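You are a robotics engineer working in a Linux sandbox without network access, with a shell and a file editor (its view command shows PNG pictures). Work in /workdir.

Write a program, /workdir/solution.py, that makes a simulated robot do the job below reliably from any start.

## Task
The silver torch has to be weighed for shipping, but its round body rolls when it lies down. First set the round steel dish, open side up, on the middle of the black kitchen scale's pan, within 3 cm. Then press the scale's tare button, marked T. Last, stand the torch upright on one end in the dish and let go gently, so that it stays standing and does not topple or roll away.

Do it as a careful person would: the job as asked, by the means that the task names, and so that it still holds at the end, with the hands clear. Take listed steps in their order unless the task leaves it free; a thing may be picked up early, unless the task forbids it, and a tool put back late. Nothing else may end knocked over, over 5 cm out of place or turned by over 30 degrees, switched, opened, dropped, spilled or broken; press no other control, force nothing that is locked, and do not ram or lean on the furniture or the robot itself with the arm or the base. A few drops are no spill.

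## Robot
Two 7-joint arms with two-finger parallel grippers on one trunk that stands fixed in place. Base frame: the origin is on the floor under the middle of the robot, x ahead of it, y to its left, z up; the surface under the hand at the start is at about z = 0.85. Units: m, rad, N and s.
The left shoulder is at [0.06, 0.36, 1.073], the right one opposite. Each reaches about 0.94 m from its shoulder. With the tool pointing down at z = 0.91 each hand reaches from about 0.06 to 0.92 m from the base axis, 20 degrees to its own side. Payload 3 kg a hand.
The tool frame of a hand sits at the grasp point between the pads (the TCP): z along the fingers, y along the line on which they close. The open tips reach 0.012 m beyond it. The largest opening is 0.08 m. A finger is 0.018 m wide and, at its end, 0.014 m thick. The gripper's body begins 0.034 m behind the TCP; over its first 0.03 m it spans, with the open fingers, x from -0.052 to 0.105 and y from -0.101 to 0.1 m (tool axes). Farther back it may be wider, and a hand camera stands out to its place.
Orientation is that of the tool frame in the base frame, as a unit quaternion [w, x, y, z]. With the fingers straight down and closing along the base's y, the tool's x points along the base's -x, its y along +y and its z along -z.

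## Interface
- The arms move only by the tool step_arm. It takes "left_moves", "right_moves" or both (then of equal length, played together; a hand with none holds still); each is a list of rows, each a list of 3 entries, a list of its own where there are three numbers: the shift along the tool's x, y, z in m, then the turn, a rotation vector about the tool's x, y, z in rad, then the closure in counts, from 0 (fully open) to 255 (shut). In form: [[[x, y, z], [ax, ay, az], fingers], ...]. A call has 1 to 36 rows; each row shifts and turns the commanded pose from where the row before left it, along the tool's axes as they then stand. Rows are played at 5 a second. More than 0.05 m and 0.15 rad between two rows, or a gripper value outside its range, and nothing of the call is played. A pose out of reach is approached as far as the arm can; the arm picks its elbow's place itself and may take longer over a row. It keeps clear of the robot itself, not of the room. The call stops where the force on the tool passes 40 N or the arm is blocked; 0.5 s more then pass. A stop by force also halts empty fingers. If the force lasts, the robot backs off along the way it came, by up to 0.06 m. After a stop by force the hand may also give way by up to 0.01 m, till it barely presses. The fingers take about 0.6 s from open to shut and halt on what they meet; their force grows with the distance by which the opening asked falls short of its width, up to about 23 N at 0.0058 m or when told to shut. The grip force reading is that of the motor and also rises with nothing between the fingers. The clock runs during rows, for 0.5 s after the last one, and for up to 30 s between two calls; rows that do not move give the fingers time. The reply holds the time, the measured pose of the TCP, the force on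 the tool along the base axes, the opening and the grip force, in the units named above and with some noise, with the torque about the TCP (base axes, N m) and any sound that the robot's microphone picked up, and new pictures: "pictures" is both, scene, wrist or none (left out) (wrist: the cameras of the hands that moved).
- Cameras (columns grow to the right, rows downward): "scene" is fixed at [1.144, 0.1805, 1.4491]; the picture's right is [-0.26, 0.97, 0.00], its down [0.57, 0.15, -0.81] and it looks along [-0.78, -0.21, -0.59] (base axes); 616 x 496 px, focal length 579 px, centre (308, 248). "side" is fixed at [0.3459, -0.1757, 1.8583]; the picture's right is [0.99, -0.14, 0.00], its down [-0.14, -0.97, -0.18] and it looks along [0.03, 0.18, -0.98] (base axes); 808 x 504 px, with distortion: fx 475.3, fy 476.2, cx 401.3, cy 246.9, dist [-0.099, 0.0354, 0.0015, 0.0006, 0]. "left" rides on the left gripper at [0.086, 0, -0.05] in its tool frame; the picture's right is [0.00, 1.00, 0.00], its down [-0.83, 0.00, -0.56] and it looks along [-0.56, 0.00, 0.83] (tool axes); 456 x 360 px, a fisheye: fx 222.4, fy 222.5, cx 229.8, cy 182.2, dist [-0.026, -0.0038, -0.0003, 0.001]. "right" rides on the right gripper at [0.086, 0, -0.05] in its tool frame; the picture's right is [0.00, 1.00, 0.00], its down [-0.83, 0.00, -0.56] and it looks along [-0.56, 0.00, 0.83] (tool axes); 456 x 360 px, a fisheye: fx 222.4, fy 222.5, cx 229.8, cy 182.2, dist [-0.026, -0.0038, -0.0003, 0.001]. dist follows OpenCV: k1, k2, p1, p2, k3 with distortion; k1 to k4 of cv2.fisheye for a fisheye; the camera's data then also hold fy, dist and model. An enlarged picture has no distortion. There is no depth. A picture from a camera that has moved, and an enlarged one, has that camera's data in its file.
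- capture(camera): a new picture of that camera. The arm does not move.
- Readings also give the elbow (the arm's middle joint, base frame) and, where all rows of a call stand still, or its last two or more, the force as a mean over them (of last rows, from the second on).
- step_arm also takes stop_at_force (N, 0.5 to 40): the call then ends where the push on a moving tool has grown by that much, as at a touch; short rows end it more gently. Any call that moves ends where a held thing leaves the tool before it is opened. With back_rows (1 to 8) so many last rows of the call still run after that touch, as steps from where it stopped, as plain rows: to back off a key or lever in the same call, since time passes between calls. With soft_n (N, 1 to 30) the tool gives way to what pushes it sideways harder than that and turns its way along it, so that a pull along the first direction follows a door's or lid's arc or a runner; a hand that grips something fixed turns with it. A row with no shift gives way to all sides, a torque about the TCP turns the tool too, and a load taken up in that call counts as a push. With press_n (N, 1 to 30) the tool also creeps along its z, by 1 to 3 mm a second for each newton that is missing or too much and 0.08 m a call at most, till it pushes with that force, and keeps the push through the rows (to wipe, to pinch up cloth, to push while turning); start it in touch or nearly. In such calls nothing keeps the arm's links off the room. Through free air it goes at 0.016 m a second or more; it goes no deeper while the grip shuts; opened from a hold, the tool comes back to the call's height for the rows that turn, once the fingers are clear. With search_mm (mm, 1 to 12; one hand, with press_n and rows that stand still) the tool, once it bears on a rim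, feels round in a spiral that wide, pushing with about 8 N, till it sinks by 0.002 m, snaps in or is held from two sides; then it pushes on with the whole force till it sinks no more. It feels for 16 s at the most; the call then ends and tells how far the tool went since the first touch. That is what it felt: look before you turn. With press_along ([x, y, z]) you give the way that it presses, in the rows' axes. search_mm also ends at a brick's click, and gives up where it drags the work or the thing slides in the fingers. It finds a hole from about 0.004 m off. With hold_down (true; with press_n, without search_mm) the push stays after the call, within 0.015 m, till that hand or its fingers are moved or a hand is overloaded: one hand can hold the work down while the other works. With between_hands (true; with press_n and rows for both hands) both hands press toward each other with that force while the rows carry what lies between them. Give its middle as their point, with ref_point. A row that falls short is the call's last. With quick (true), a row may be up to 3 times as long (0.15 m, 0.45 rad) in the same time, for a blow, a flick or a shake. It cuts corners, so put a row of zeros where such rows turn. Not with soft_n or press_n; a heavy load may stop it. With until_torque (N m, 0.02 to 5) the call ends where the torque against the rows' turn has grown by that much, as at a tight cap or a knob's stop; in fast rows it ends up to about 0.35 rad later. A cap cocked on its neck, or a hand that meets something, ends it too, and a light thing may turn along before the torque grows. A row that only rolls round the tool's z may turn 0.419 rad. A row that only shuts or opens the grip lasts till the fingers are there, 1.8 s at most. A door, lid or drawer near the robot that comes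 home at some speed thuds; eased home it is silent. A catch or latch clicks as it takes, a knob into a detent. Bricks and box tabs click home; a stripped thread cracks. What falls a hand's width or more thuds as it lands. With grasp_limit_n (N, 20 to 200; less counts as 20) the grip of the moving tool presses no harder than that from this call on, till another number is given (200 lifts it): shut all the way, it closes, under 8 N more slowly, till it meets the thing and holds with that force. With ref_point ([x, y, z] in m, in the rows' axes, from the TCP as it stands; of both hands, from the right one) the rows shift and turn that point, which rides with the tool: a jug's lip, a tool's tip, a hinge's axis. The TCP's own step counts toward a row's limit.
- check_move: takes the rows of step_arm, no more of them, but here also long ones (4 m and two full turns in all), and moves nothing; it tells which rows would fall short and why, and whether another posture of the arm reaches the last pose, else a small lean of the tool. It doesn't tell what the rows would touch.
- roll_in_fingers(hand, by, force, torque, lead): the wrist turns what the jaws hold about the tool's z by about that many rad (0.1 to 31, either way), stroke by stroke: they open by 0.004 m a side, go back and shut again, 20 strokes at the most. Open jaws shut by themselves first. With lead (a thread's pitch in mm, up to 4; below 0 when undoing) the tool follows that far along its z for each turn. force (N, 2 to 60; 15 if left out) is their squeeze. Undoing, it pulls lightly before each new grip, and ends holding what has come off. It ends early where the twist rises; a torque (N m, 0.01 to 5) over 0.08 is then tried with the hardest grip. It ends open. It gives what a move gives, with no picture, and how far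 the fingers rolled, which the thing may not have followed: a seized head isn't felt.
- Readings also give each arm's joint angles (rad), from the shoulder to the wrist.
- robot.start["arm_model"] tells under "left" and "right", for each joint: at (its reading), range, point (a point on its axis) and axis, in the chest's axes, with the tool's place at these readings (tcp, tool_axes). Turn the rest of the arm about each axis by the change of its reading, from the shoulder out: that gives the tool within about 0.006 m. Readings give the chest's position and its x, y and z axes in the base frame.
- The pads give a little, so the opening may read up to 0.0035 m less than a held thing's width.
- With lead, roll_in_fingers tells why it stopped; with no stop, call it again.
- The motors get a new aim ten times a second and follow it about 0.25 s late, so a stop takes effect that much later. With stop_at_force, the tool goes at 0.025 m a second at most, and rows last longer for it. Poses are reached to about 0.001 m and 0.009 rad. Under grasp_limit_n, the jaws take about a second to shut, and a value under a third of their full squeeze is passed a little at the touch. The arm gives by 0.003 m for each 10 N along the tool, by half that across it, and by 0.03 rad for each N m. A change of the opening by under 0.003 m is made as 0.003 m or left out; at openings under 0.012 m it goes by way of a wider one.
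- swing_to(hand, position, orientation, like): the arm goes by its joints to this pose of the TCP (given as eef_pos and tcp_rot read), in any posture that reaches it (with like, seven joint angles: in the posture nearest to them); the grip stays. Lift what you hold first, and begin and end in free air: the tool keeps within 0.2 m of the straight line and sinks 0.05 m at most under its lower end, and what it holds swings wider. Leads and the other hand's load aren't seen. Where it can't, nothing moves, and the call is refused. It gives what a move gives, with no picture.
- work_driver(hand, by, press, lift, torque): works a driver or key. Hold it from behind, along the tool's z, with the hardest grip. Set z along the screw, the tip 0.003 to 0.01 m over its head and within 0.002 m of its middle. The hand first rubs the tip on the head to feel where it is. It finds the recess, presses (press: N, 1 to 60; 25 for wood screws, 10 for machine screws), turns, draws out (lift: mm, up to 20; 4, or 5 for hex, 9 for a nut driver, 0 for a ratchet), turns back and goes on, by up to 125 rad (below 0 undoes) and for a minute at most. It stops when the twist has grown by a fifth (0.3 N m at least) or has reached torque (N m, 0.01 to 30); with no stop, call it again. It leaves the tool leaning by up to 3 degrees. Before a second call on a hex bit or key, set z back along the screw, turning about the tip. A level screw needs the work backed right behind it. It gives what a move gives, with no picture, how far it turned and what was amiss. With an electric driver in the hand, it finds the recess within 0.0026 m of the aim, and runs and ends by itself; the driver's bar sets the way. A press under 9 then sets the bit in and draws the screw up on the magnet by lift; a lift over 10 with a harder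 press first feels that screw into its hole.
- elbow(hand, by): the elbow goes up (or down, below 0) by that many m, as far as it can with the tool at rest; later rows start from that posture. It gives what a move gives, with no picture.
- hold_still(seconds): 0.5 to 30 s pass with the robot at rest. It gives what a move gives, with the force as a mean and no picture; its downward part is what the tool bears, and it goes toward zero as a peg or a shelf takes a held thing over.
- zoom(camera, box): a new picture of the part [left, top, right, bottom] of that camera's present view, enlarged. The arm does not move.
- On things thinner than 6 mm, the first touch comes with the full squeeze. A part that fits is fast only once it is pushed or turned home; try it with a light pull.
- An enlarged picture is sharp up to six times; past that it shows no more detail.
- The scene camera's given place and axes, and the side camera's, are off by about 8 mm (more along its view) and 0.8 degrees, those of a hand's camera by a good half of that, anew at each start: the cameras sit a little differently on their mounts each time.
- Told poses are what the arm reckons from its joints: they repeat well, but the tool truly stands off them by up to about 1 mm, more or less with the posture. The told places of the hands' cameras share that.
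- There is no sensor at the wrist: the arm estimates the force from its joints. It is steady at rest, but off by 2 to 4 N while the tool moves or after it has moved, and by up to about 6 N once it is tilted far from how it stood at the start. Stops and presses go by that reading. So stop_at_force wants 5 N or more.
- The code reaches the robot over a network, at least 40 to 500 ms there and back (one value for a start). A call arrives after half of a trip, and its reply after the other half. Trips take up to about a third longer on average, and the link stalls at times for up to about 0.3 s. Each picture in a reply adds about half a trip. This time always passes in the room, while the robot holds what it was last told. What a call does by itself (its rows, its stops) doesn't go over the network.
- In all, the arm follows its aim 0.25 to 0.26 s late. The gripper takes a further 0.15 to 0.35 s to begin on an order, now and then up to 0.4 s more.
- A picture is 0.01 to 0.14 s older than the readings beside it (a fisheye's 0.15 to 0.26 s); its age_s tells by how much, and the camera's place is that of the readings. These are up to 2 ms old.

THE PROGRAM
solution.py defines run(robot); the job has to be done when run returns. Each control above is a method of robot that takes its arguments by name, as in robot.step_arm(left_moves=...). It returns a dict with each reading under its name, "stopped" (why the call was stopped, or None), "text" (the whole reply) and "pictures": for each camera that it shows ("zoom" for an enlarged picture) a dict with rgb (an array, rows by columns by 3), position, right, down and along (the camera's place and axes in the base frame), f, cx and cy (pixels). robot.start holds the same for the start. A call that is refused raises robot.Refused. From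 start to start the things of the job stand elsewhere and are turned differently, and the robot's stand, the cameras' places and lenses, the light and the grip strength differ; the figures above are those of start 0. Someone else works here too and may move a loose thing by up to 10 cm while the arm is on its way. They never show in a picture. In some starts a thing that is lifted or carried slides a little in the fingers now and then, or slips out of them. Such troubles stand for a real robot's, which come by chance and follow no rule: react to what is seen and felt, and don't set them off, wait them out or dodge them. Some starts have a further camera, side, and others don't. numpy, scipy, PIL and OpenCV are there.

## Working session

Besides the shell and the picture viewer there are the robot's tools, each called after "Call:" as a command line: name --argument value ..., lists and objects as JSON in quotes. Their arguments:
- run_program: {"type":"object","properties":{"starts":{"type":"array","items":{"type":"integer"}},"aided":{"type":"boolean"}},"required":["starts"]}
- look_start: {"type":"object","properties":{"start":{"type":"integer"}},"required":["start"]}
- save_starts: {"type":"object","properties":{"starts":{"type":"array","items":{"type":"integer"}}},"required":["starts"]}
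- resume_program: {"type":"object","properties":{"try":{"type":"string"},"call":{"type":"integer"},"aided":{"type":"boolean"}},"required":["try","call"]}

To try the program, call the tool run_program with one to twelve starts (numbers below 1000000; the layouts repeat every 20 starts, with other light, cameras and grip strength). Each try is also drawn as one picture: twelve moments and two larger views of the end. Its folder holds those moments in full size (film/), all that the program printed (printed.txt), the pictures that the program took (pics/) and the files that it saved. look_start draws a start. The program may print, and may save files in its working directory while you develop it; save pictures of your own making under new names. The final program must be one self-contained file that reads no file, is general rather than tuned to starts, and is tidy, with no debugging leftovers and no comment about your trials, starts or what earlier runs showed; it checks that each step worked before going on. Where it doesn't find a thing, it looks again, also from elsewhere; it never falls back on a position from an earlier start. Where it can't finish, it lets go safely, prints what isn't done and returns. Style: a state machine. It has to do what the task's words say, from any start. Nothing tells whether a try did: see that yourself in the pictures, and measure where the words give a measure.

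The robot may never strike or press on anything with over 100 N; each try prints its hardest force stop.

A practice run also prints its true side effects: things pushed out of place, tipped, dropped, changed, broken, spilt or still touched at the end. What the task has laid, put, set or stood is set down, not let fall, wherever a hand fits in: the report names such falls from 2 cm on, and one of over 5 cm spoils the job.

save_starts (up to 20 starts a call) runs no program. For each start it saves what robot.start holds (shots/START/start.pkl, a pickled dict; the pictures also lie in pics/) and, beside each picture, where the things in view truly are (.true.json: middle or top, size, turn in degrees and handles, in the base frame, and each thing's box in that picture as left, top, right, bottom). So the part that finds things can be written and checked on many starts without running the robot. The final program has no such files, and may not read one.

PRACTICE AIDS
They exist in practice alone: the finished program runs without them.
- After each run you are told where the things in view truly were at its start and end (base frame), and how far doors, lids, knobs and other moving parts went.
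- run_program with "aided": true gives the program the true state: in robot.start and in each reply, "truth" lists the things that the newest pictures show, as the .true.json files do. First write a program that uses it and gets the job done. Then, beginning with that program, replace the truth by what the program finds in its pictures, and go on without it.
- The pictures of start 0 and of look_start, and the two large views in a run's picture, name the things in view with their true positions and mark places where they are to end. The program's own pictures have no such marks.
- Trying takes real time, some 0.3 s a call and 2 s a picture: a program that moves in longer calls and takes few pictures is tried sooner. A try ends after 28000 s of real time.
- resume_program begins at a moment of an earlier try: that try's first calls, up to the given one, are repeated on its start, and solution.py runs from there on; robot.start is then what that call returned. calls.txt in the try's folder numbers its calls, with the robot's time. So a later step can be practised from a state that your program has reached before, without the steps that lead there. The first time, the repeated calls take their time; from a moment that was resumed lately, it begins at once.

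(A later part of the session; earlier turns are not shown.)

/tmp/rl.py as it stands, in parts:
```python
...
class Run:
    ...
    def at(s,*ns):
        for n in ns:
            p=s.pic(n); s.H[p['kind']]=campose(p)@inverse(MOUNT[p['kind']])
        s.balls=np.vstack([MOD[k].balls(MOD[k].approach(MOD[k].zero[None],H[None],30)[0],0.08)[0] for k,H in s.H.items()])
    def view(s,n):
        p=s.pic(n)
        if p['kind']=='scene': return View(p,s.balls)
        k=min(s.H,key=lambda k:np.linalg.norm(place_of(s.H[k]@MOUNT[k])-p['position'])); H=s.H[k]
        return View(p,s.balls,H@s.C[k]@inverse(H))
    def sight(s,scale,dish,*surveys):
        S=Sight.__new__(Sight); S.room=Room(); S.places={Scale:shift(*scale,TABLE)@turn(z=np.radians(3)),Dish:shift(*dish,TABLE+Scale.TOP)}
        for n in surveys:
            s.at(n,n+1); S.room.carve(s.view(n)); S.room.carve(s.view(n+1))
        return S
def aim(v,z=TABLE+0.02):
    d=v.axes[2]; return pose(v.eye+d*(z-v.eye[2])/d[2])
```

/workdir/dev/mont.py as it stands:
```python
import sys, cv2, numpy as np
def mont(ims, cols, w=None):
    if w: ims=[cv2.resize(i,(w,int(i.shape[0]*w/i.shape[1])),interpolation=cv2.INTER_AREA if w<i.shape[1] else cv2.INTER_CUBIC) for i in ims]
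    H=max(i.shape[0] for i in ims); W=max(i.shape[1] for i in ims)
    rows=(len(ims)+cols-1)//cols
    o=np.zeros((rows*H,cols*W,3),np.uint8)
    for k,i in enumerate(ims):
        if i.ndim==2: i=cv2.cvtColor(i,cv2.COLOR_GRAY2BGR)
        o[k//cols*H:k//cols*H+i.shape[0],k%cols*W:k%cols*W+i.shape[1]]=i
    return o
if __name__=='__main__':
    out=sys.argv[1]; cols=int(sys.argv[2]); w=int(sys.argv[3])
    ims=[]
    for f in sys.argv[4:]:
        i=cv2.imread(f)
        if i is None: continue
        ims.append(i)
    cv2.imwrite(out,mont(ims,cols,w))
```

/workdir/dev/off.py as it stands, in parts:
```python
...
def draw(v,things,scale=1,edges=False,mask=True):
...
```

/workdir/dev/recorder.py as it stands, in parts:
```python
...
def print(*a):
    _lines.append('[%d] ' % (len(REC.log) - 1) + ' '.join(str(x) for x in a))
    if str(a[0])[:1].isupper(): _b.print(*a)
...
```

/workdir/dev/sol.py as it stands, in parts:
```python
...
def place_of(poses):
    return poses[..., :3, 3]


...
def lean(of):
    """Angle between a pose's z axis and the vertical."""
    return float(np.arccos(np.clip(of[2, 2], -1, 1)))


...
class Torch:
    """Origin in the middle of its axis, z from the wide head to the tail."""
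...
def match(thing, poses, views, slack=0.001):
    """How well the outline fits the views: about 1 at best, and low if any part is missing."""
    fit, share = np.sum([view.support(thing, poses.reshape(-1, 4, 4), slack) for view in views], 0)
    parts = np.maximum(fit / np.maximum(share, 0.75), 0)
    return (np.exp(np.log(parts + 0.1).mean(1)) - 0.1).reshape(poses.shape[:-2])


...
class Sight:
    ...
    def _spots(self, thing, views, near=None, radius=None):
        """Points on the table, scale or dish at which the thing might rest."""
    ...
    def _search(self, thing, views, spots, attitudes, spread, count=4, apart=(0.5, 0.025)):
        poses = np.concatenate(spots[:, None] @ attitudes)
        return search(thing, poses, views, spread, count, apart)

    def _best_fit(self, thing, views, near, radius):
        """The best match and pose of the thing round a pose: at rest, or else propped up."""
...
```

```bash
cd /workdir; cat dev/src/b_vision.py; cat /tmp/rl.py; cat /tmp/t1.py; cat /tmp/q.py
```

```text
# ---------------------------------------------------------------------------- seeing

def edge_field(rgb):
    """Thin edges as unit vectors of twice their normal's angle, so that the sign drops out."""
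    image = cv2.GaussianBlur(rgb.astype(np.float32), (0, 0), 0.9)
    dx, dy = (cv2.Sobel(image, cv2.CV_32F, *order) / 8 for order in ((1, 0), (0, 1)))
    strongest = (dx * dx + dy * dy).argmax(2)[..., None]
    dx, dy = (np.take_along_axis(d, strongest, 2)[..., 0] for d in (dx, dy))
    ridge = cv2.Canny((16 * dx).astype(np.int16), (16 * dy).astype(np.int16), 40, 64,
                      L2gradient=True) > 0
    weight = ridge / (dx * dx + dy * dy + np.float32(4 ** 2))
    return np.dstack([(dx * dx - dy * dy) * weight, 2 * dx * dy * weight])


def widened(field, sigma):
    field = cv2.GaussianBlur(field, (0, 0), sigma) * np.float32(sigma * np.sqrt(2 * np.pi))
    return field / np.maximum(1, np.hypot(field[..., :1], field[..., 1:]))


def sample(image, pixels):
    flat = pixels.reshape(-1, pixels.shape[-2], 2).astype(np.float32)
    values = cv2.remap(image, flat, None, cv2.INTER_LINEAR)
    return values.reshape(pixels.shape[:-1] + image.shape[2:])


def table_grid(height=0.0):
    x, y = np.meshgrid(*(np.arange(*limits, CELL) for limits in AREA), indexing="ij")
    return np.dstack([x, y, np.full(x.shape, TABLE + height)])


class View:
    """A picture with its camera, and with the parts of it that the robot's own arms hide."""

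    def __init__(self, picture, balls, correction=np.eye(4)):
        self.camera = picture
        self.rgb = np.ascontiguousarray(picture["rgb"])
        self.log = np.log(self.rgb.astype(np.float32) + 16)
        self.eye = apply(correction, np.array([picture["position"]], float))[0]
        self.axes = [picture[key] for key in ("right", "down", "along")] @ correction[:3, :3].T
        self.edges = edge_field(self.rgb)
        self.free_range = self._free_range(balls)
        self._fields = {}
        self.bare, self.metal = self._materials()

    def project(self, points):
        camera = self.camera
        x, y, z = np.moveaxis((points - self.eye) @ self.axes.T, -1, 0)
        across = np.hypot(x, y) + 1e-9
        k = camera.get("dist")
        if camera.get("model") == "fisheye":
            angle = np.minimum(np.arctan2(across, z), 1.7)
            radius = angle * np.polyval([*k[::-1], 1], angle * angle)
        else:
            radius = np.minimum(across / np.maximum(z, 1e-3), 3)
            if k is not None:
                radius = radius * np.polyval([k[4], k[1], k[0], 1], np.minimum(radius ** 2, 1.5))
        return np.stack([camera["cx"] + camera["f"] * radius * x / across,
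                         camera["cy"] + camera.get("fy", camera["f"]) * radius * y / across], -1)

    def _free_range(self, balls):
        """For each pixel, how far its ray runs before it meets the robot."""
        free = np.full(self.rgb.shape[:2], 9, np.float32)
        ranges = np.linalg.norm(balls[:, :3] - self.eye, axis=1)
        ring = circle(1, 0, np.linspace(0, 2 * np.pi, 16, endpoint=False))[0]
        for index in np.argsort(-ranges):
            centre, radius, reach = balls[index, :3], balls[index, 3], ranges[index]
            sight = (centre - self.eye) / reach
            if reach > 1.2 * radius and sight @ self.axes[2] > 0.2:
                across = np.linalg.svd(sight[None])[2][1:]
                rim = centre + ring[:, :2] @ across * radius / np.sqrt(1 - (radius / reach) ** 2)
                cv2.fillConvexPoly(free, np.rint(self.project(rim)).astype(np.int32), float(reach))
        if self.camera.get("model") == "fisheye":
            rows, columns = np.indices(free.shape)
            off_centre = np.hypot(columns - free.shape[1] / 2, rows - free.shape[0] / 2)
            free[off_centre > 0.485 * free.shape[1]] = 0
        return cv2.erode(free, np.ones((5, 5)), borderType=cv2.BORDER_CONSTANT, borderValue=0)

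    def sees(self, points, pixels):
        return sample(self.free_range, pixels) > np.linalg.norm(points - self.eye, axis=-1)

    def _materials(self):
        """Masks of the pixels that look like the bare table top, and like bright grey metal."""
        smooth = cv2.GaussianBlur(self.log, (0, 0), 1.0)
        light = smooth.mean(2)
        tint = smooth - light[..., None]
        grid = table_grid()
        pixels = self.project(grid)
        seen = self.sees(grid, pixels)
        if not seen.any():
            return np.zeros((2,) + light.shape, np.float32)
        levels = sample(light, pixels)
        level = np.percentile(levels[seen], 85)
        tint = tint - np.median(sample(tint, pixels)[seen & (levels > level - 0.25)], 0)
        off_colour = np.abs(tint).max(2)
        rough = cv2.GaussianBlur(np.abs(light - cv2.GaussianBlur(light, (0, 0), 2.0)), (0, 0), 1.5)
        alike = np.uint8((light > level - 0.35) & (off_colour < 0.06))
        bare = cv2.morphologyEx(alike & (rough < 0.008), cv2.MORPH_OPEN, np.ones((7, 7)))
        for _ in range(6):
            bare = cv2.dilate(bare, None) & alike
        letter = np.ones((3, 3) if self.camera.get("model") == "fisheye" else (7, 7))
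        printed = cv2.dilate(cv2.morphologyEx(light, cv2.MORPH_BLACKHAT, letter), letter) > 0.3
        return np.float32(bare), np.float32((light > level - 0.9) & (off_colour < 0.11) & ~printed)

    def _blurred(self, level):
        if level not in self._fields:
            sigma = 2 ** (level / 2)
            light = cv2.GaussianBlur(2 * self.log.mean(2), (0, 0), 0.8 * sigma)
            self._fields[level] = widened(self.edges, sigma), light
        return self._fields[level]

    def support(self, thing, poses, slack):
        """For each pose: the summed fit of its outline to the picture, and the share in view."""
        eyes = apply(inverse(poses), self.eye[None])[:, 0]
        points, tangents, contrasts, members, shown = thing.outline(eyes)
        places = apply(poses, points)
        pixels = self.project(places)
        dx, dy = np.moveaxis(self.project(apply(poses, points + 1e-4 * tangents)) - pixels, -1, 0)
        outward = np.stack([-dy, dx], -1) / (np.hypot(dx, dy)[..., None] + 1e-12)
        zoom = self.camera["f"] / np.linalg.norm(places - self.eye, axis=-1, keepdims=True)
        level = int(np.clip(np.rint(2 * np.log2(slack * np.median(zoom[:, 0]))), 0, 8))
        edges, light = self._blurred(level)
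        reach = np.maximum(thing.DEPTH * zoom, 1 + 2 ** (level / 2))
        edge, (u, v) = sample(edges, pixels), np.moveaxis(outward, -1, 0)
        on_edge = np.maximum(edge[..., 0] * (u * u - v * v) + edge[..., 1] * 2 * u * v, -0.3)
        rise = sample(light, pixels + reach * outward) - sample(light, pixels - reach * outward)
        fit = np.where(contrasts, (on_edge + np.tanh(contrasts * rise)) / 2, on_edge)
        if thing.METAL is not None:
            metal = sample(self.metal, self.project(apply(poses, thing.METAL)))
            fit = fit * np.minimum(metal.mean(1, keepdims=True) / 0.8, 1) ** 3
        weights = shown * self.sees(places, pixels) * (zoom[:, :1, 0] > 370)
        sizes = np.maximum(np.broadcast_to(shown, fit.shape) @ members, 1)
        return (fit * weights) @ members / sizes, weights @ members / sizes


def match(thing, poses, views, slack=0.001):
    """How well the outline fits the views: about 1 at best, and low if any part is missing."""
    fit, share = np.sum([view.support(thing, poses.reshape(-1, 4, 4), slack) for view in views], 0)
    parts = np.maximum(fit / np.maximum(share, 0.75), 0)
    return (np.exp(np.log(parts + 0.1).mean(1)) - 0.1).reshape(poses.shape[:-2])


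def best_of(fits):
    """A fit is a pair of a match and a pose."""
    return max(fits, key=lambda fit: fit[0])


def refine(thing, start, views, spread, pivot=None):
    """The match and the pose that fits the views best near start.

    spread says how far it may shift along and turn about the axes of pivot, or the base's.
    """
    random = np.random.default_rng(0)
    pivot = pose(place_of(start)) if pivot is None else pivot

    def varied(steps):
        return pivot @ pose(steps[..., :3], steps[..., 3:]) @ inverse(pivot) @ start

    mean, steps = np.zeros(6), random.normal(size=(400, 6)) * spread
    for slack in (0.004, 0.003, 0.003, 0.002, 0.002, 0.0015, 0.001, 0.001, 0.0007):
        steps[0] = mean
        best = steps[np.argsort(-match(thing, varied(steps), views, slack))[:20]]
        mean = best.mean(0)
        steps = (mean + 0.3 * random.normal(size=(160, 20)) @ (best - mean)
                 + 0.06 * random.normal(size=(160, 6)) * spread)
    return float(match(thing, varied(mean), views)), varied(mean)


def search(thing, poses, views, spread, count, apart):
    """Try all the poses roughly and the likeliest ones closely; fits, the best one first.

    Of poses that differ by less than apart (in their axes, in their places), only one is tried.
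    """
    batches = np.array_split(poses, len(poses) // 4000 + 1)
    scores = np.concatenate([match(thing, batch, views, 0.005) for batch in batches])
    fits = []
    for _ in range(count):
        best = poses[scores.argmax()]
        fits.append(refine(thing, best, views, spread))
        alike = np.abs(poses - best)[:, :3].max(1) < np.repeat(apart, (3, 1))
        scores[alike.all(1)] = -np.inf
    return sorted(fits, key=lambda fit: -fit[0])


def mount_correction(picture, tool):
    """How a hand camera truly sits, in the tool frame: found from its view of the open fingers."""
    offsets = np.array(list(itertools.product(np.arange(-0.021, 0.022, 0.003), repeat=3)))
    views = [View(picture, np.zeros((0, 4)))]
    poses = tool @ pose(offsets)
    start = poses[match(Fingers, poses, views, 0.0015).argmax()]
    score, seen = refine(Fingers, start, views, (0.002, 0.002, 0.002, 0.008, 0, 0), start)
    return score, inverse(seen) @ tool


def count_glyphs(view, scale):
    """How many characters the scale's display shows: dark spots of their size, at any threshold."""
    step = 0.00025
    x, y = np.meshgrid(*(np.arange(low - 0.006, high + 0.006, step) for low, high in Scale.DISPLAY),
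                       indexing="ij")
    points = apply(scale, np.dstack([x, y, np.full(x.shape, Scale.TOP)]))
    light = cv2.GaussianBlur(sample(view.rgb, view.project(points)).mean(2), (0, 0), 1.0)
    ink = cv2.morphologyEx(light, cv2.MORPH_BLACKHAT, np.ones((19, 19))) / np.percentile(light, 80)
    counts = []
    for level in np.geomspace(0.06, 0.5, 8):
        spots = ndimage.label(ink > level)[0]
        sizes = [np.multiply(spots[box].shape, step) for box in ndimage.find_objects(spots)]
        counts.append(sum(0.011 < tall < 0.018 and 0.006 < wide < 0.013 for tall, wide in sizes))
    return max(counts)


class Room:
    """What stands on the table: a block of cells, carved by each ray that ends on the bare top."""
    CELLS = np.stack([table_grid(height) for height in np.arange(CELL / 2, 0.26, CELL)], 2)

    def __init__(self):
        self.seen, self.free = np.zeros((2,) + self.CELLS.shape[:3], bool)
        self.votes = np.zeros(self.CELLS.shape[:2], int)      # for and against being bare table
        self.known = np.zeros(self.CELLS.shape[:2], bool)     # where the things of the job stood

    def carve(self, view, doubt=0.0):
        """Take in a view whose aim may be off by the angle doubt."""
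        size = 2 * int(doubt * view.camera["f"]) + 1
        bare = cv2.erode(view.bare, cv2.getStructuringElement(cv2.MORPH_ELLIPSE, (size, size)))
        pixels = view.project(self.CELLS)
        seen = view.sees(self.CELLS, pixels)
        free = seen & (sample(bare, pixels) > 0.5)
        self.free |= free
        if not doubt:
            self.seen |= seen
            self.votes += 2 * free[..., 0] - seen[..., 0]

    def exempt(self, balls):
        """What has been seen at these balls is a thing of the job, and no clutter."""
        apart = np.linalg.norm(table_grid()[:, :, None, :2] - balls[:, :2], axis=-1) - balls[:, 3]
        self.known |= apart.min(2) < 0.025

    def relief(self):
        """Mask of the table top from its front edge on, and the greatest heights of its clutter."""
        bare = ndimage.binary_opening(self.votes > 0, iterations=2)
        if not bare.any():
            raise Trouble("the table is not in view")
        parts = ndimage.label(ndimage.binary_dilation(bare, iterations=5))[0]
        top = np.uint8(bare & (parts == np.bincount(parts[bare]).argmax()))
        cv2.fillConvexPoly(top, cv2.convexHull(cv2.findNonZero(top)), 1)
        top = np.maximum.accumulate(top)
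        heights = CELL * np.cumprod(self.seen & ~self.free, 2).sum(2)
        return top > 0, heights * (ndimage.binary_erosion(top) & ~self.known)


def signed_distance(inside):
    return CELL * (ndimage.distance_transform_edt(inside) - ndimage.distance_transform_edt(~inside)
                   + 0.5 - inside)


class Obstacles:
    """Distances to the clutter, to the table and its edge, and to the things that are not held."""

    def __init__(self, room, places, handled, other_arm=np.zeros((0, 4))):
        grid, (top, heights) = table_grid(), room.relief()
        self.clutter = signed_distance(Room.CELLS[..., 2] > TABLE + heights[..., None])
        self.scale = places[Scale]
        self.dish = places[Dish] if handled is not Dish else shift(z=-1)
        self.balls = other_arm
        if handled is not Torch:
            self.balls = np.vstack([other_arm, placed(places[Torch], Torch.BALLS)])
        self.inset = signed_distance(top)
        self.openness = np.minimum(self.inset, self._distances(grid))

    @staticmethod
    def _look_up(field, points):
        cells = (points - Room.CELLS[0, 0, 0])[..., :field.ndim] / CELL
        return ndimage.map_coordinates(field, np.moveaxis(cells, -1, 0), order=1, mode="nearest")

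    def _distances(self, points):
        above_map = np.maximum(points[..., 2] - Room.CELLS[0, 0, -1, 2], 0)
        x, y, z = np.moveaxis(apply(inverse(self.dish), points), -1, 0)
        squares = ((points ** 2).sum(-1)[..., None] - 2 * points @ self.balls[:, :3].T
                   + (self.balls[:, :3] ** 2).sum(1))
        return np.min([self._look_up(self.clutter, points) + above_map,
                       Scale.gap(self.scale, points),
                       np.hypot(np.hypot(x, y) - Dish.RIM, np.maximum(z - Dish.HEIGHT, 0)),
                       (np.sqrt(np.abs(squares)) - self.balls[:, 3]).min(-1, initial=1)], 0)

    def gaps(self, balls):
        return np.minimum(self._distances(balls[..., :3]), balls[..., 2] - TABLE) - balls[..., 3]

    def margins(self, points):
        """For a thing that falls at these points: how far it is to the edge, and to anything."""
        return np.stack([self._look_up(field, points) for field in (self.inset, self.openness)], -1)

    def open_spot(self, near):
        """A place on the table with room all round it, in easy reach and not far from a pose."""
        grid = table_grid()
        merit = (np.minimum(self.openness, 0.14)
                 - 0.1 * np.linalg.norm(grid - place_of(near), axis=-1)
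                 - np.maximum(np.linalg.norm(grid[..., :2], axis=-1) - 0.55, 0))
        return pose(grid.reshape(-1, 3)[merit.argmax()])
"replay from the pics folder of an unrecorded run"
import sys,json,glob; sys.path.insert(0,'/workdir/dev')
from off import *
st=pickle.load(open('/workdir/shots/4/start.pkl','rb'))
def campose(p):
    M=np.eye(4); M[:3,:3]=np.array([p['right'],p['down'],p['along']]).T; M[:3,3]=p['position']; return M
def tool0(s):
    w,x,y,z=st[s+'_tcp_rot']; return pose(st[s+'_eef_pos'],Rotation.from_quat((x,y,z,w)).as_rotvec())
MOUNT={s:inverse(tool0(s))@campose(st['pictures'][s]) for s in('left','right')}
MOD={s:ArmModel(st,s) for s in MOUNT}
class Run:
    def __init__(s,n):
        s.dir=glob.glob('/workdir/runs/*_start%s'%n)[-1]+'/pics/'; s.H={}; s.C={}
        for side in MOUNT:
            p=s.pic(sorted(glob.glob(s.dir+'*_%s.png'%side))[1]); H=campose(p)@inverse(MOUNT[side]); s.C[side]=mount_correction(p,H)[1]
    def pic(s,f):
        if isinstance(f,int): f=glob.glob(s.dir+'%03d_*.png'%f)[0]
        p=json.load(open(f[:-3]+'json')); p['rgb']=cv2.imread(f)[:,:,::-1].copy(); p['kind']=f.split('_')[-1][:-4]; return p
    def at(s,*ns):
        for n in ns:
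            p=s.pic(n); s.H[p['kind']]=campose(p)@inverse(MOUNT[p['kind']])
        s.balls=np.vstack([MOD[k].balls(MOD[k].approach(MOD[k].zero[None],H[None],30)[0],0.08)[0] for k,H in s.H.items()])
    def view(s,n):
        p=s.pic(n)
        if p['kind']=='scene': return View(p,s.balls)
        k=min(s.H,key=lambda k:np.linalg.norm(place_of(s.H[k]@MOUNT[k])-p['position'])); H=s.H[k]
        return View(p,s.balls,H@s.C[k]@inverse(H))
    def sight(s,scale,dish,*surveys):
        S=Sight.__new__(Sight); S.room=Room(); S.places={Scale:shift(*scale,TABLE)@turn(z=np.radians(3)),Dish:shift(*dish,TABLE+Scale.TOP)}
        for n in surveys:
            s.at(n,n+1); S.room.carve(s.view(n)); S.room.carve(s.view(n+1))
        return S
def aim(v,z=TABLE+0.02):
    d=v.axes[2]; return pose(v.eye+d*(z-v.eye[2])/d[2])
sys=__import__('sys'); sys.path.insert(0,'/tmp')
from rl import *
r=Run(1897); S=r.sight((0.628,0.081),(0.627,0.077),6,42,75,111)
ims=[]
for lr,ns in ((111,(115,116,117,118,119,120)),(139,(143,144,145)),(196,(200,))):
    r.at(lr,lr+1)
    for n in ns:
        v=r.view(n); near=S.places[Dish] if n==ns[0] else aim(v)
        print(n,end=' '); s,P=S._best_fit(Dish,[v],near,0.06)
        if n==ns[0] or s>0.36: ims.append(cv2.resize(draw(v,[(Dish,P)],1),(400,400)))
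        if n==ns[0]: print('   metal',sample(v.metal,v.project(apply(S.places[Dish],Dish.METAL))),'edges only',refine(HeldDish,S.places[Dish],[v],S.FLAT)[0])
cv2.imwrite('/tmp/x.png',mont(ims,3))
import sys,glob,cv2,numpy as np; sys.path.insert(0,'/workdir/dev')
from mont import mont
ims=[]
for a in sys.argv[2:]:
    s,ns=a.split(':')
    for n in ns.split(','):
        f=glob.glob('/workdir/runs/*_start%s/pics/%03d_*.png'%(s,int(n)))[-1]; im=cv2.imread(f)
        k=270/im.shape[0]; im=cv2.resize(im,None,fx=k,fy=k,interpolation=cv2.INTER_AREA)[:270,:342]; im=np.pad(im,((0,270-im.shape[0]),(0,342-im.shape[1]),(0,0))).copy()
        cv2.putText(im,s+':'+n,(2,14),0,0.5,(0,255,255)); ims.append(im)
cv2.imwrite('/tmp/x.png',mont(ims,int(sys.argv[1])))
```

```bash
cd /workdir; ls runs | tail -25; for s in 1392 1493 1594 1897; do echo == $s; cat runs/*_start$s/printed.txt; done; ls runs/*_start1392/pics/*.png | xargs -n1 basename | tr '\n' ' '
```

```text
017_start78
017_start79
018_start73
018_start77
019_start1089
019_start180
019_start281
019_start382
019_start483
019_start584
019_start685
019_start786
019_start887
019_start988
020_start584
021_start1190
021_start1291
021_start1392
021_start1493
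021_start1594
021_start1695
021_start1796
021_start1897
021_start1998
021_start2099
== 1392
Setback in close_in: the torch was not found
Setback in survey: the torch was not found
Setback in carry: the load has slipped out of the fingers
The torch is not where it was seen before.
Setback in close_in: the torch was not found
Setback in survey: the torch was not found
Done: the dish is on the pan, the scale is tared and the torch stands in the dish.
== 1493
Setback in close_in: the torch was not found
Setback in survey: the torch was not found
Setback in survey: the dish was not found
Done: the dish is on the pan, the scale is tared and the torch stands in the dish.
== 1594
Setback in close_in: the torch was not found
Done: the dish is on the pan, the scale is tared and the torch stands in the dish.
== 1897
Setback in carry: the load has slipped out of the fingers
Setback in close_in: the dish was not found
Setback in close_in: the dish was not found
Setback in survey: the torch was not found
Done: the dish is on the pan, the scale is tared and the torch stands in the dish.
000_left.png 000_right.png 000_scene.png 000_side.png 005_left.png 006_right.png 007_scene.png 008_zoom.png 010_zoom.png 011_zoom.png 013_zoom.png 019_right.png 023_right.png 028_right.png 031_right.png 033_right.png 036_right.png 044_left.png 045_right.png 046_scene.png 047_zoom.png 048_zoom.png 049_zoom.png 055_left.png 058_left.png 060_zoom.png 070_left.png 071_right.png 072_scene.png 073_zoom.png 074_zoom.png 075_zoom.png 076_zoom.png 083_left.png 086_left.png 087_zoom.png 095_left.png 096_right.png 097_scene.png 098_zoom.png 099_zoom.png 100_zoom.png 101_zoom.png 103_zoom.png 104_zoom.png 105_zoom.png 106_zoom.png 107_zoom.png 111_left.png 112_right.png 113_scene.png 114_zoom.png 115_zoom.png 116_zoom.png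 117_zoom.png 124_right.png 127_right.png 141_left.png 142_right.png 143_scene.png 144_zoom.png 145_zoom.png 146_zoom.png 147_zoom.png 148_zoom.png 149_zoom.png 151_zoom.png 157_right.png 158_zoom.png 164_right.png 165_zoom.png 171_left.png 172_right.png 173_scene.png 174_zoom.png 175_zoom.png 176_zoom.png 177_zoom.png 178_zoom.png 179_zoom.png 181_zoom.png 182_zoom.png 183_zoom.png 186_left.png 187_right.png 188_scene.png 189_zoom.png 190_zoom.png 191_zoom.png 192_zoom.png 193_zoom.png 194_zoom.png 195_zoom.png 196_zoom.png 197_zoom.png 203_left.png 204_zoom.png 207_left.png 212_left.png 214_left.png 216_left.png 224_left.png 225_right.png 226_scene.png 227_zoom.png 228_zoom.png 229_zoom.png 
```

```bash
cd /workdir; cat dev/off.py; cat dev/recorder.py; cat /tmp/sub.py; cat /tmp/p.py; cat /tmp/rd.py; nproc
```

```text
import sys, pickle, time; sys.path.insert(0,'/workdir/dev')
from sol import *; from summ import truth; from mont import mont
np.set_printoptions(precision=3,suppress=True,linewidth=160)
def views_of(d,start=None):
    start=start or d
    balls=np.vstack([ArmModel(start,s).balls(np.array([d[s+'_joint angles']]),d[s+'_width'])[0] for s in('left','right')])
    return {k:View(p,balls) for k,p in d['pictures'].items()}
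def true_poses(T):
    o={}
    if 'steel parts dish' in T: o[Dish]=shift(*T['steel parts dish']['centre'][:2],T['steel parts dish']['centre'][2]-0.021)
    if 'kitchen scale pan' in T: o[Scale]=shift(*T['kitchen scale pan']['top'][:2],TABLE)@turn(z=np.radians(T['kitchen scale pan']['yaw']+90))
    if 'torch' in T: o[Torch]=shift(*T['torch']['centre'][:2],TABLE)@turn(z=np.radians(T['torch']['yaw']+180))@Torch.LYING
    return o
def draw(v,things,scale=1,edges=False,mask=True):
    im=v.rgb.copy()
    if mask: im[v.free_range<5]=(im[v.free_range<5]*[0.6,0.6,1]).astype(np.uint8)
    if edges: im[np.hypot(v.edges[...,0],v.edges[...,1])>0.3]=(0,200,0)
    im=cv2.resize(im,None,fx=scale,fy=scale,interpolation=cv2.INTER_CUBIC)
    for th,p in things:
        pts,t,c,_,w=th.outline(apply(inverse(p),v.eye[None])); w=np.broadcast_to(w,(1,len(c)))
        for q,ww in zip(v.project(apply(p,pts.reshape(-1,3))),w[0]):
            if ww: cv2.circle(im,tuple(np.rint((q+.5)*scale-.5).astype(int)),1,(255,0,0),-1)
    return im[:,:,::-1]
def load_log(path):
    """list of (name, kw, reply, balls, truth-so-far)"""
    log=pickle.load(open(path+'/log.pkl','rb')); start=log[0][2]; st={}; T={}; out=[]
    M={s:ArmModel(start,s) for s in('left','right')}
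    for n,kw,d in log:
        for p in (d.get('pictures') or {}).values():
            if 'png' in p: p['rgb']=cv2.imdecode(p.pop('png'),1)
        st.update({k:v for k,v in d.items() if k.startswith(('left_','right_'))})
        T=dict(T); T.update({t['name']:t for t in d.get('truth',[])})
        balls=np.vstack([M[s].balls(np.array([st[s+'_joint angles']]),st[s+'_width'])[0] for s in M])
        out.append((n,kw,d,balls,T))
    return out
def pics_of(path):
    return [(i,k,View(p,b),T) for i,(n,kw,d,b,T) in enumerate(load_log(path)) for k,p in (d.get('pictures') or {}).items()]
def tool_of(log,i,side):
    for n,kw,d,b,T in log[i::-1]:
        if side+'_eef_pos' in d:
            w,x,y,z=d[side+'_tcp_rot']; return pose(d[side+'_eef_pos'],Rotation.from_quat((x,y,z,w)).as_rotvec())
def cal_views(path):
    log=load_log(path); C={}; out=[]
    for i,(nm,kw,d,b,T) in enumerate(log):
        for k,p in (d.get('pictures') or {}).items():
            cam=kw.get('camera') if k=='zoom' else k
            if cam in('left','right'):
                H=tool_of(log,i,cam)
                if cam not in C: C[cam]=mount_correction(p,H)[1]
                out.append((i,k,View(p,b,H@C[cam]@inverse(H)),T))
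    return out
def dataset():
    for n,vs,tp in pickle.load(open('/tmp/D.pkl','rb')):
        out=[]
        for cam,eye,axes,free in vs:
            v=View(cam,np.zeros((0,4))); v.eye,v.axes,v.free_range=eye,axes,free; v.bare,v.metal=v._materials()[:2]; out.append(v)
        yield n,out,{k:tp[k.NAME] for k in (Dish,Scale,Torch) if k.NAME in tp}
def torch_truth(t):
    "exact pose from yaw and tilt; tilt is the head's dip below level, from the pose at rest"
    return shift(*t['centre'])@turn(z=np.radians(t['yaw']+180))@turn(y=np.radians(abs(92.3-t['tilt'])))
def all_views(pat='*',keep=None):
    import glob,os
    for f in sorted(glob.glob('/tmp/V/%s.pkl'%pat)):
        for i,k,cam,eye,axes,free,tp in pickle.load(open(f,'rb')):
            name='%s:%d'%(os.path.basename(f)[:-4],i)
            if keep and not keep(name,k,eye,tp): continue
            cam=dict(cam); cam['rgb']=cv2.imdecode(cam.pop('png'),1)
            v=View(cam,np.zeros((0,4))); v.eye,v.axes,v.free_range=eye,axes,free.astype(np.float32); v.bare,v.metal=v._materials()[:2]
            yield name,k,v,{t:tp[t.NAME] for t in (Dish,Scale,Torch) if t.NAME in tp}
def visible(v,th,p):
    P=apply(p,th.BALLS[:,:3])[None]; return v.sees(P,v.project(P)).mean()
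def held_views(kind):
    for n,i,name,cam,eye,axes,free,H,t,g in pickle.load(open('/tmp/H.pkl','rb')):
        if (name=='torch')!=(kind=='torch'): continue
        cam=dict(cam); cam['rgb']=cv2.imdecode(cam.pop('png'),1)
        v=View(cam,np.zeros((0,4))); v.eye,v.axes,v.free_range=eye,axes,free.astype(np.float32); v.bare,v.metal=v._materials()[:2]
        yield '%s:%d'%(n[9:],i),v,H,t,g
def held_truth(H,t):
    "torch pose: axis in the plane across the closing line, leaning as told"
    a=np.radians(t['tilt']-90); fwd=H[:3,2]*[1,1,0]; 
    return shift(*t['centre'])@turn(z=heading(fwd))@turn(y=-a)
def map_runs():
    for n,idx,vs,Ts in pickle.load(open('/tmp/M.pkl','rb')):
        V=[]
        for i,cam,eye,axes,free in vs:
            cam=dict(cam); cam['rgb']=cv2.imdecode(cam.pop('png'),1)
            v=View(cam,np.zeros((0,4))); v.eye,v.axes,v.free_range=eye,axes,free.astype(np.float32); v.bare,v.metal=v._materials()[:2]; V.append((i,v))
        yield n[9:],idx,V,Ts


# ---- development only: records every call, and keeps the printed detail in a file
import pickle as _pickle, builtins as _b
_lines = []
def print(*a):
    _lines.append('[%d] ' % (len(REC.log) - 1) + ' '.join(str(x) for x in a))
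    if str(a[0])[:1].isupper(): _b.print(*a)
class _Rec:
    def __init__(s, robot):
        s._r = robot; s.start = robot.start; s.Refused = robot.Refused; s.log = [('start', {}, robot.start)]
    def __getattr__(s, name):
        f = getattr(s._r, name)
        def g(**kw):
            try: d = f(**kw)
            except s.Refused as e:
                s.log.append((name, kw, {'refused': str(e)})); raise
            s.log.append((name, kw, d)); return d
        return g
_run = run
def run(robot):
    global REC
    REC = _Rec(robot)
    try: _run(REC)
    finally:
        open('detail.txt', 'w').write('\n'.join(_lines) + '\n')
        for n, kw, d in REC.log:
            for p in (d.get('pictures') or {}).values():
                if 'rgb' in p: p['png'] = cv2.imencode('.png', np.ascontiguousarray(p.pop('rgb')))[1]
        _pickle.dump(REC.log, open('log.pkl', 'wb'))
def sub(f,a,b):
    f='/workdir/dev/src/'+f
    s=open(f).read(); assert a in s,(f,a); open(f,'w').write(s.replace(a,b,1))
def cut(f,a,z,b):
    "replace from a up to (not including) z"
    f='/workdir/dev/src/'+f
    s=open(f).read(); i=s.index(a); j=s.index(z,i) if z else len(s); open(f,'w').write(s[:i]+b+s[j:])
A='a_base.py'; B='b_vision.py'; C='c_arm.py'; D='d_hand.py'; P='e_plan.py'; F='f_sight.py'; G='g_job.py'
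import sys; sys.path.insert(0,'/workdir/dev')
from off import *
r=glob=None
import glob
r=glob.glob('/workdir/runs/'+sys.argv[1])[0]; want=[int(x) for x in sys.argv[2].split(',')]
log=load_log(r); ims=[]
for i,k,v,T in cal_views(r):
    if i in want:
        side=log[i][1].get('camera',k); H=tool_of(log,i,side)
        t=T.get('torch'); 
        if t: print(i,k,side,'torch',np.round(t['centre'],3),t['yaw'],t['tilt'],'in hand',apply(inverse(H),np.array([t['centre']]))[0], 'tool',place_of(H), 'zaxis',H[:3,2])
        im=cv2.resize(v.rgb[:,:,::-1],(456,360) if k!='zoom' else (360,360)).copy(); 
        if k=='zoom': im=np.pad(im,((0,0),(48,48),(0,0)))
        cv2.putText(im,str(i),(2,14),0,0.5,(0,255,255)); ims.append(im)
cv2.imwrite('/tmp/x.png',mont(ims,int(sys.argv[3]) if len(sys.argv)>3 else 3))
import sys; sys.path.insert(0,'/workdir/dev')
from off import *
import glob
r=glob.glob('/workdir/runs/'+sys.argv[1])[0]; log=load_log(r)
for i in [int(x) for x in sys.argv[2].split(',')]:
    n,kw,d,b,T=log[i]
    side=kw.get('hand') or ('left' if 'left_moves' in kw else 'right')
    k={a:(len(v) if a.endswith('moves') else np.round(v,2).tolist() if isinstance(v,list) else v) for a,v in kw.items()}
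    print(i,n,k,d.get('refused'),(d.get('stopped') or '')[:40],*[(x,d.get(side+'_'+x)) for x in('eef_pos','ft_force','width','joint angles')])
2
```

```bash
cd /tmp; python q.py 3 1392:95,96,100,101,103,104,105,106,107; cp /tmp/x.png /tmp/x1.png; python q.py 3 1392:171,172,176,186,187,191,192,196,197; cp /tmp/x.png /tmp/x2.png
```

```text
(no output)
```

View /tmp/x1.png

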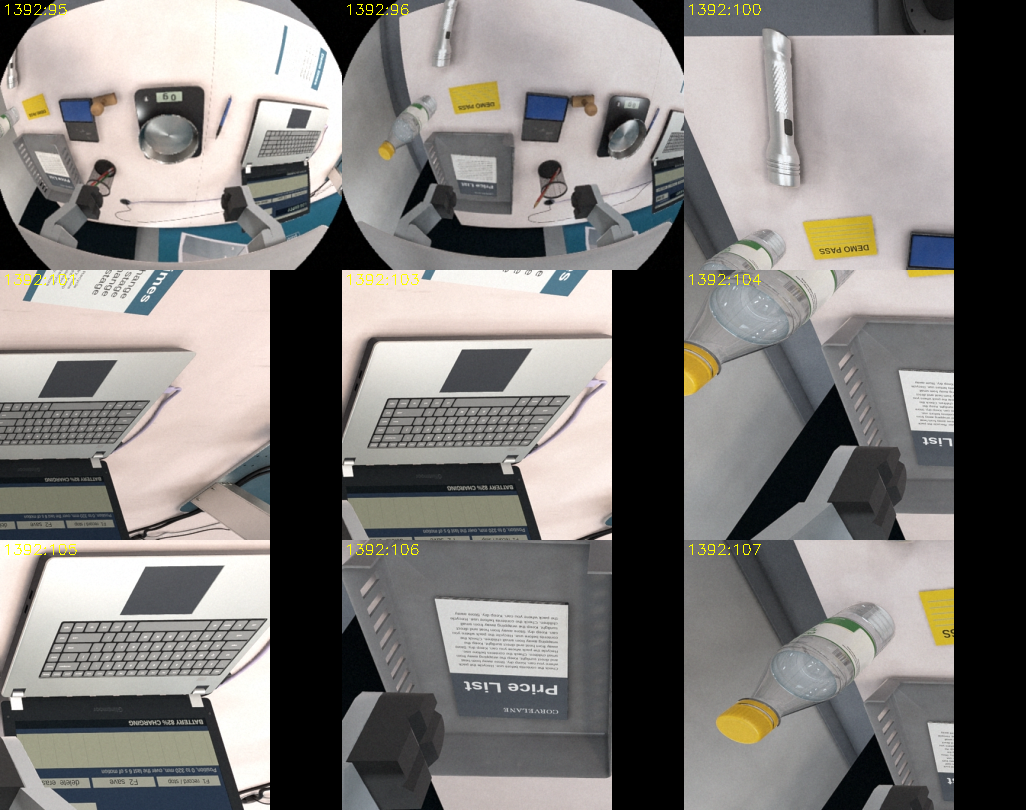

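View /tmp/x2.png

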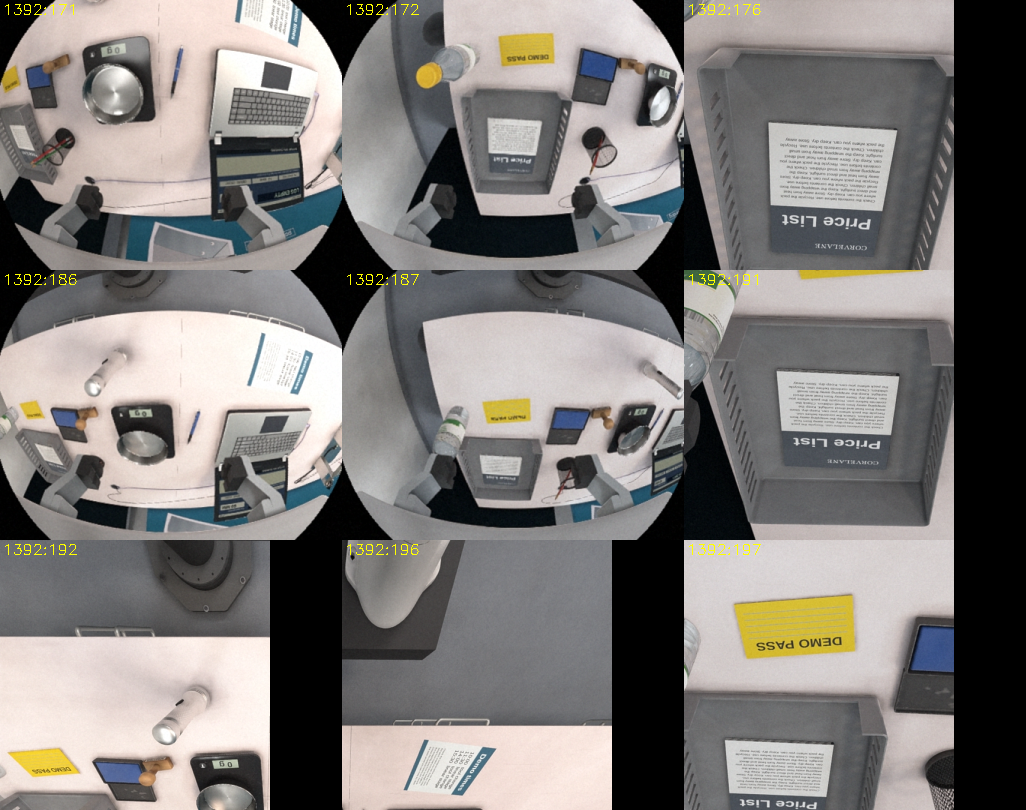

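```bash
cd /workdir; cat dev/src/d_hand.py; python - <<'E'
import glob,re,numpy as np
D=[];T=[]
for f in sorted(glob.glob('/workdir/runs/01[4-9]*/detail.txt')):
    L=open(f).read().split('\n'); st=None; first={}
    ns=0
    for l in L:
        m=re.match(r'\[(\d+)\] -- (\w+)',l)
        if m: st=m[2]; first={}; ns+=st=='survey'
        m=re.match(r'\[(\d+)\] fit (\w+) ([\d.-]+)',l)
        if m and st=='survey' and ns>1 and m[2] not in first:
            first[m[2]]=1; (D if m[2]=='dish' else T if m[2]=='torch' else []).append((float(m[3]),f.split('/')[3],m[1]))
for X in D,T:
    X.sort(); print(len(X),np.percentile([x[0] for x in X],[5,10,25,50]),X[:14])
E
```

```text
class Hand:
    """One arm with its gripper: its latest readings and its moves."""
    MOST_ROWS, TOLERANCE = 36, (0.012, 0.08)
    PARKING = (0.35, 0.5, 1.2)

    def __init__(self, robot, side):
        self.robot, self.side = robot, side
        self.model = ArmModel(robot.start, side)
        self.closure = 0
        self.trail = []                   # the poses passed since the fingers last moved
        self.mount = (0, np.eye(4))       # match and correction of the camera's mount
        self._note(robot.start)

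    def _note(self, reply):
        w, x, y, z = reply[f"{self.side}_tcp_rot"]
        attitude = Rotation.from_quat((x, y, z, w))
        self.pose = pose(reply[f"{self.side}_eef_pos"], attitude.as_rotvec())
        self.joints = np.array(reply[f"{self.side}_joint angles"])
        self.width = reply[f"{self.side}_width"]
        return reply

    def _rows(self, path):
        """The controller's rows that lead along a path, as arguments for the robot."""
        steps = inverse(np.array(path[:-1])) @ path[1:]
        rows = [[place_of(step).tolist(), rotvec(step).tolist(), self.closure] for step in steps]
        return {f"{self.side}_moves": rows}

    def _path(self, goals, stride, angle):
        path = [self.pose]
        for goal in goals:
            step = inverse(path[-1]) @ goal
            count = np.linalg.norm([place_of(step) / stride, rotvec(step) / angle], axis=1).max()
            path += list(between(path[-1], goal, int(count) + 1))
        return path

    def _follow(self, goals, stride, **options):
        path = self._path(goals, stride, 0.14)
        self.trail += path
        for first in range(0, len(path) - 1, self.MOST_ROWS):
            part = path[first:first + self.MOST_ROWS + 1]
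            reply = self._note(self.robot.step_arm(**self._rows(part), **options))
            if "left the tool" in (reply["stopped"] or ""):
                raise Slip("the load has slipped out of the fingers")
            if reply["stopped"] or not near_to(part[-1], self.pose, *self.TOLERANCE):
                break
        return reply

    def can_reach(self, *goals):
        """Ask the controller whether the arm could go through the poses from where it is."""
        path = self._path(goals, 0.15, 0.6)[:self.MOST_ROWS + 1]
        return "fall short" not in self.robot.check_move(**self._rows(path))["text"]

    def _check_arrival(self, goal, reply):
        if reply["stopped"]:
            raise Trouble(reply["stopped"])
        if not near_to(goal, self.pose, *self.TOLERANCE):
            raise Trouble(f"the {self.side} hand fell short of its goal")

    def move(self, *goals, stride=0.04):
        """Go through the poses in straight lines."""
        self._check_arrival(goals[-1], self._follow(goals, stride))

    def ease_to(self, goal):
        """Go slowly down among the things; a touch just short of the goal counts as arrival."""
        reply = self._follow([goal @ CLOSE, goal], 0.005, stop_at_force=8)
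        if reply["stopped"] and near_to(goal, self.pose, 0.005, 0.05):
            self.move(self.pose @ shift(z=-0.001))
        else:
            self._check_arrival(goal, reply)

    def swing(self, goal, joints):
        """Go to a high pose by the joints, to arrive in a chosen posture; if refused, straight."""
        x, y, z, w = Rotation.from_rotvec(rotvec(goal)).as_quat().tolist()
        try:
            reply = self._note(self.robot.swing_to(hand=self.side, position=place_of(goal).tolist(),
                                                   orientation=[w, x, y, z], like=joints.tolist()))
        except self.robot.Refused:
            reply = self._follow([goal], 0.04)
        self._check_arrival(goal, reply)

    def touch_down(self, depth, stride, force=5):
        """Sink slowly till the hand or its load meets something; returns the robot's reply."""
        reply = self._follow([shift(z=-depth) @ self.pose], stride, stop_at_force=force)
        if "as much as was asked" not in (reply["stopped"] or ""):
            raise Trouble(reply["stopped"] or "nothing was felt where a touch was due")
        return reply

    def grip(self, opening):
        """Set the opening between the fingers; 0 squeezes what lies between them."""
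        closure = int(round(255 * (1 - opening / 0.08)))
        if closure != self.closure:
            self.closure, self.trail = closure, []
            self._note(self.robot.step_arm(**self._rows([self.pose, self.pose])))

    def put_back(self):
        """Carry the load back the way that it came, and lower it till it touches."""
        low = shift(z=0.02) @ self.trail[0]
        way = itertools.takewhile(lambda step: not near_to(step, self.pose, 0.03, 0.15), self.trail)
        self.move(*[step for step in way if step[2, 3] > low[2, 3]][::-1], low, stride=0.03)
        self.touch_down(0.06, 0.0015)

    def posture(self, goal):
        """Joint angles for a pose, like those that the arm had at first."""
        return self.model.approach(self.model.zero[None], goal[None], 20)[0][0]

    def withdraw(self):
        """Back out of whatever lies between the fingers, and rise above the things."""
        if self.pose[2, 3] < CRUISE - 0.1:
            self._follow([self.pose @ HOVER], 0.03)
        if self.pose[2, 3] < CRUISE - 0.01:
            self._follow([at_height(self.pose, CRUISE + 0.06)], 0.04)

    def go_to(self, goal):
        """Take the empty hand to a high pose, and open it."""
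        self.withdraw()
        if np.abs(self.posture(goal) - self.joints).max() > 0.15:
            self.swing(goal, self.posture(goal))
        self.grip(0.08)

    def station(self, x, y, z):
        """A pose on the hand's own side of the robot."""
        return shift(x, y * self.model.sign, z) @ DOWN

    def parked_balls(self):
        """The room that the other hand has to leave to this arm in its parking place."""
        balls = self.model.balls(self.posture(self.station(*self.PARKING))[None], 0.08)[0]
        base = [(*balls[0, :2], balls[0, 2] - depth, 0.125) for depth in (0, 0.08, 0.16)]
        return np.vstack([base, balls[[1, 3, 5, 9, 10, 22, 27]] + (0, 0, 0, 0.03)])

    def balls(self):
        return self.model.balls(self.joints[None], self.width)[0]
127 [0.55 0.62 0.66 0.7 ] [(0.31, '015_start53', '30'), (0.51, '015_start44', '126'), (0.52, '017_start77', '89'), (0.55, '014_start66', '107'), (0.55, '017_start74', '107'), (0.55, '017_start74', '138'), (0.55, '018_start73', '209'), (0.55, '018_start77', '222'), (0.56, '016_start69', '103'), (0.59, '014_start59', '95'), (0.6, '018_start73', '91'), (0.61, '017_start79', '155'), (0.62, '014_start57', '113'), (0.62, '017_start77', '60')]
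127 [0.179 0.42  0.5   0.57 ] [(0.08, '014_start53', '198'), (0.08, '016_start62', '112'), (0.08, '017_start74', '108'), (0.1, '017_start72', '94'), (0.11, '017_start79', '126'), (0.17, '014_start57', '114'), (0.17, '017_start75', '108'), (0.2, '017_start77', '91'), (0.21, '017_start73', '90'), (0.23, '014_start53', '78'), (0.24, '016_start62', '82'), (0.27, '015_start44', '22'), (0.42, '016_start67', '44'), (0.42, '016_start67', '72')]
```

```bash
cd /tmp; cat > t2.py <<'E'
import sys; sys.path.insert(0,'/tmp')
from rl import *
r=Run(1392); S=r.sight((0.60,0.12),(0.60,0.12),5,44,70,95)
ims=[]
for lr,ns in ((141,(146,147,148,149,151)),(186,(191,192,193,194,195,196,197))):
    r.at(lr,lr+1); vs=[r.view(lr),r.view(lr+1)]
    print('survey',lr,[ (round(s,2),place_of(p).round(2).tolist(),round(lean(p),1)) for s,p in S._search(Torch,vs,S._spots(Torch,vs),Torch.RESTING,S.FLAT,6,(3,0.06))])
    for n in ns:
        v=r.view(n); near=aim(v)@Torch.LYING
        print(n,end=' '); s,P=S._best_fit(Torch,[v],near,0.08)
        if s>0.33: ims.append(cv2.putText(cv2.resize(draw(v,[(Torch,P)],1),(330,330)),'%d %.2f'%(n,s),(2,14),0,0.5,(0,255,255)))
cv2.imwrite('/tmp/x.png',mont(ims,3))
E
python t2.py; cat /workdir/runs/021_start1392/calls.txt | sed -n 125,160p | cut -c1-200
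```

```text
survey 141 [(0.57, [0.42, 0.13, 0.93], 0.0), (0.24, [0.62, -0.25, 0.87], 1.6), (0.24, [0.64, -0.37, 0.87], 1.6), (0.21, [0.77, -0.32, 0.87], 1.6), (0.21, [0.6, 0.42, 0.93], 0.0), (0.16, [0.4, 0.6, 0.87], 1.6)]
146 fit torch 0.13 [ 0.567 -0.378  0.869] 1.61
loose torch 0.17 [ 0.54  -0.369  0.907] 1.28
147 fit torch 0.07 [0.538 0.483 0.869] 1.61
loose torch 0.07 [0.505 0.463 0.91 ] 2.24
148 fit torch 0.13 [ 0.564 -0.364  0.869] 1.61
loose torch 0.07 [ 0.525 -0.37   0.885] 1.33
loose torch 0.15 [ 0.558 -0.361  0.907] 1.16
loose torch 0.15 [ 0.535 -0.362  0.924] 1.2
149 fit torch 0.15 [ 0.589 -0.38   0.869] 1.61
loose torch 0.24 [ 0.527 -0.382  0.919] 1.97
loose torch 0.16 [ 0.565 -0.373  0.902] 1.1
151 fit torch 0.12 [ 0.56  -0.361  0.932] 0.0
loose torch 0.18 [ 0.55  -0.361  0.963] 0.13
loose torch 0.26 [ 0.589 -0.366  0.908] 1.17
survey 186 [(0.59, [0.42, 0.14, 0.93], 0.0), (0.29, [0.66, 0.43, 0.87], 1.6), (0.26, [0.46, 0.59, 0.87], 1.6), (0.26, [0.78, -0.31, 0.87], 1.6), (0.25, [0.62, -0.3, 0.87], 1.6), (0.23, [0.4, 0.49, 0.87], 1.6)]
191 fit torch 0.14 [ 0.626 -0.303  0.869] 1.61
loose torch 0.17 [ 0.56  -0.278  0.945] 2.2
loose torch 0.25 [ 0.586 -0.287  0.917] 1.1
loose torch 0.18 [ 0.594 -0.288  0.91 ] 2.03
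192 fit torch 0.14 [0.516 0.192 0.887] 1.61
193 fit torch 0.0 [0.484 0.252 0.869] 1.61
194 fit torch 0.14 [ 0.625 -0.303  0.869] 1.61
loose torch 0.09 [ 0.605 -0.248  0.904] 2.31
loose torch 0.25 [ 0.578 -0.282  0.926] 1.14
loose torch 0.18 [ 0.591 -0.286  0.914] 2.01
195 fit torch 0.0 [0.484 0.252 0.869] 1.61
loose torch 0.0 [0.513 0.348 0.938] 1.48
loose torch 0.0 [0.541 0.353 0.937] 1.76
196 fit torch 0.11 [0.447 0.26  0.869] 1.61
loose torch 0.03 [0.52  0.263 0.881] 1.83
loose torch 0.11 [0.504 0.264 0.887] 2.31
197 fit torch 0.17 [ 0.64  -0.238  0.869] 1.61
loose torch 0.07 [ 0.57  -0.247  0.899] 1.83
loose torch 0.22 [ 0.579 -0.284  0.925] 1.08
loose torch 0.18 [ 0.573 -0.251  0.927] 1.17
125 206.7 s zoom
126 207.7 s zoom
127 213.3 s swing_to
128 217.1 s swing_to
129 217.2 s check_move
130 218.7 s step_arm
131 218.8 s capture
132 221.6 s zoom
133 229.4 s step_arm
134 231.8 s swing_to
135 231.9 s check_move
136 233.5 s step_arm
137 233.7 s capture
138 236.7 s zoom
139 241.0 s step_arm
140 242.4 s step_arm
141 245.2 s swing_to
142 248.1 s swing_to
143 248.2 s capture
144 248.6 s capture
145 249.0 s capture
146 249.2 s zoom
147 249.7 s zoom
148 250.0 s zoom
149 261.0 s zoom
150 261.7 s zoom
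151 262.7 s zoom
152 263.8 s zoom
153 264.8 s zoom
154 265.6 s zoom
155 268.6 s swing_to
156 270.7 s swing_to
157 270.8 s capture
158 271.2 s capture
159 271.6 s capture
160 271.8 s zoomTraceback (most recent call last):
  File "/tmp/t2.py", line 12, in <module>
    cv2.imwrite('/tmp/x.png',mont(ims,3))
                             ~~~~^^^^^^^
  File "/workdir/dev/mont.py", line 4, in mont
    H=max(i.shape[0] for i in ims); W=max(i.shape[1] for i in ims)
ValueError: max() iterable argument is empty
```

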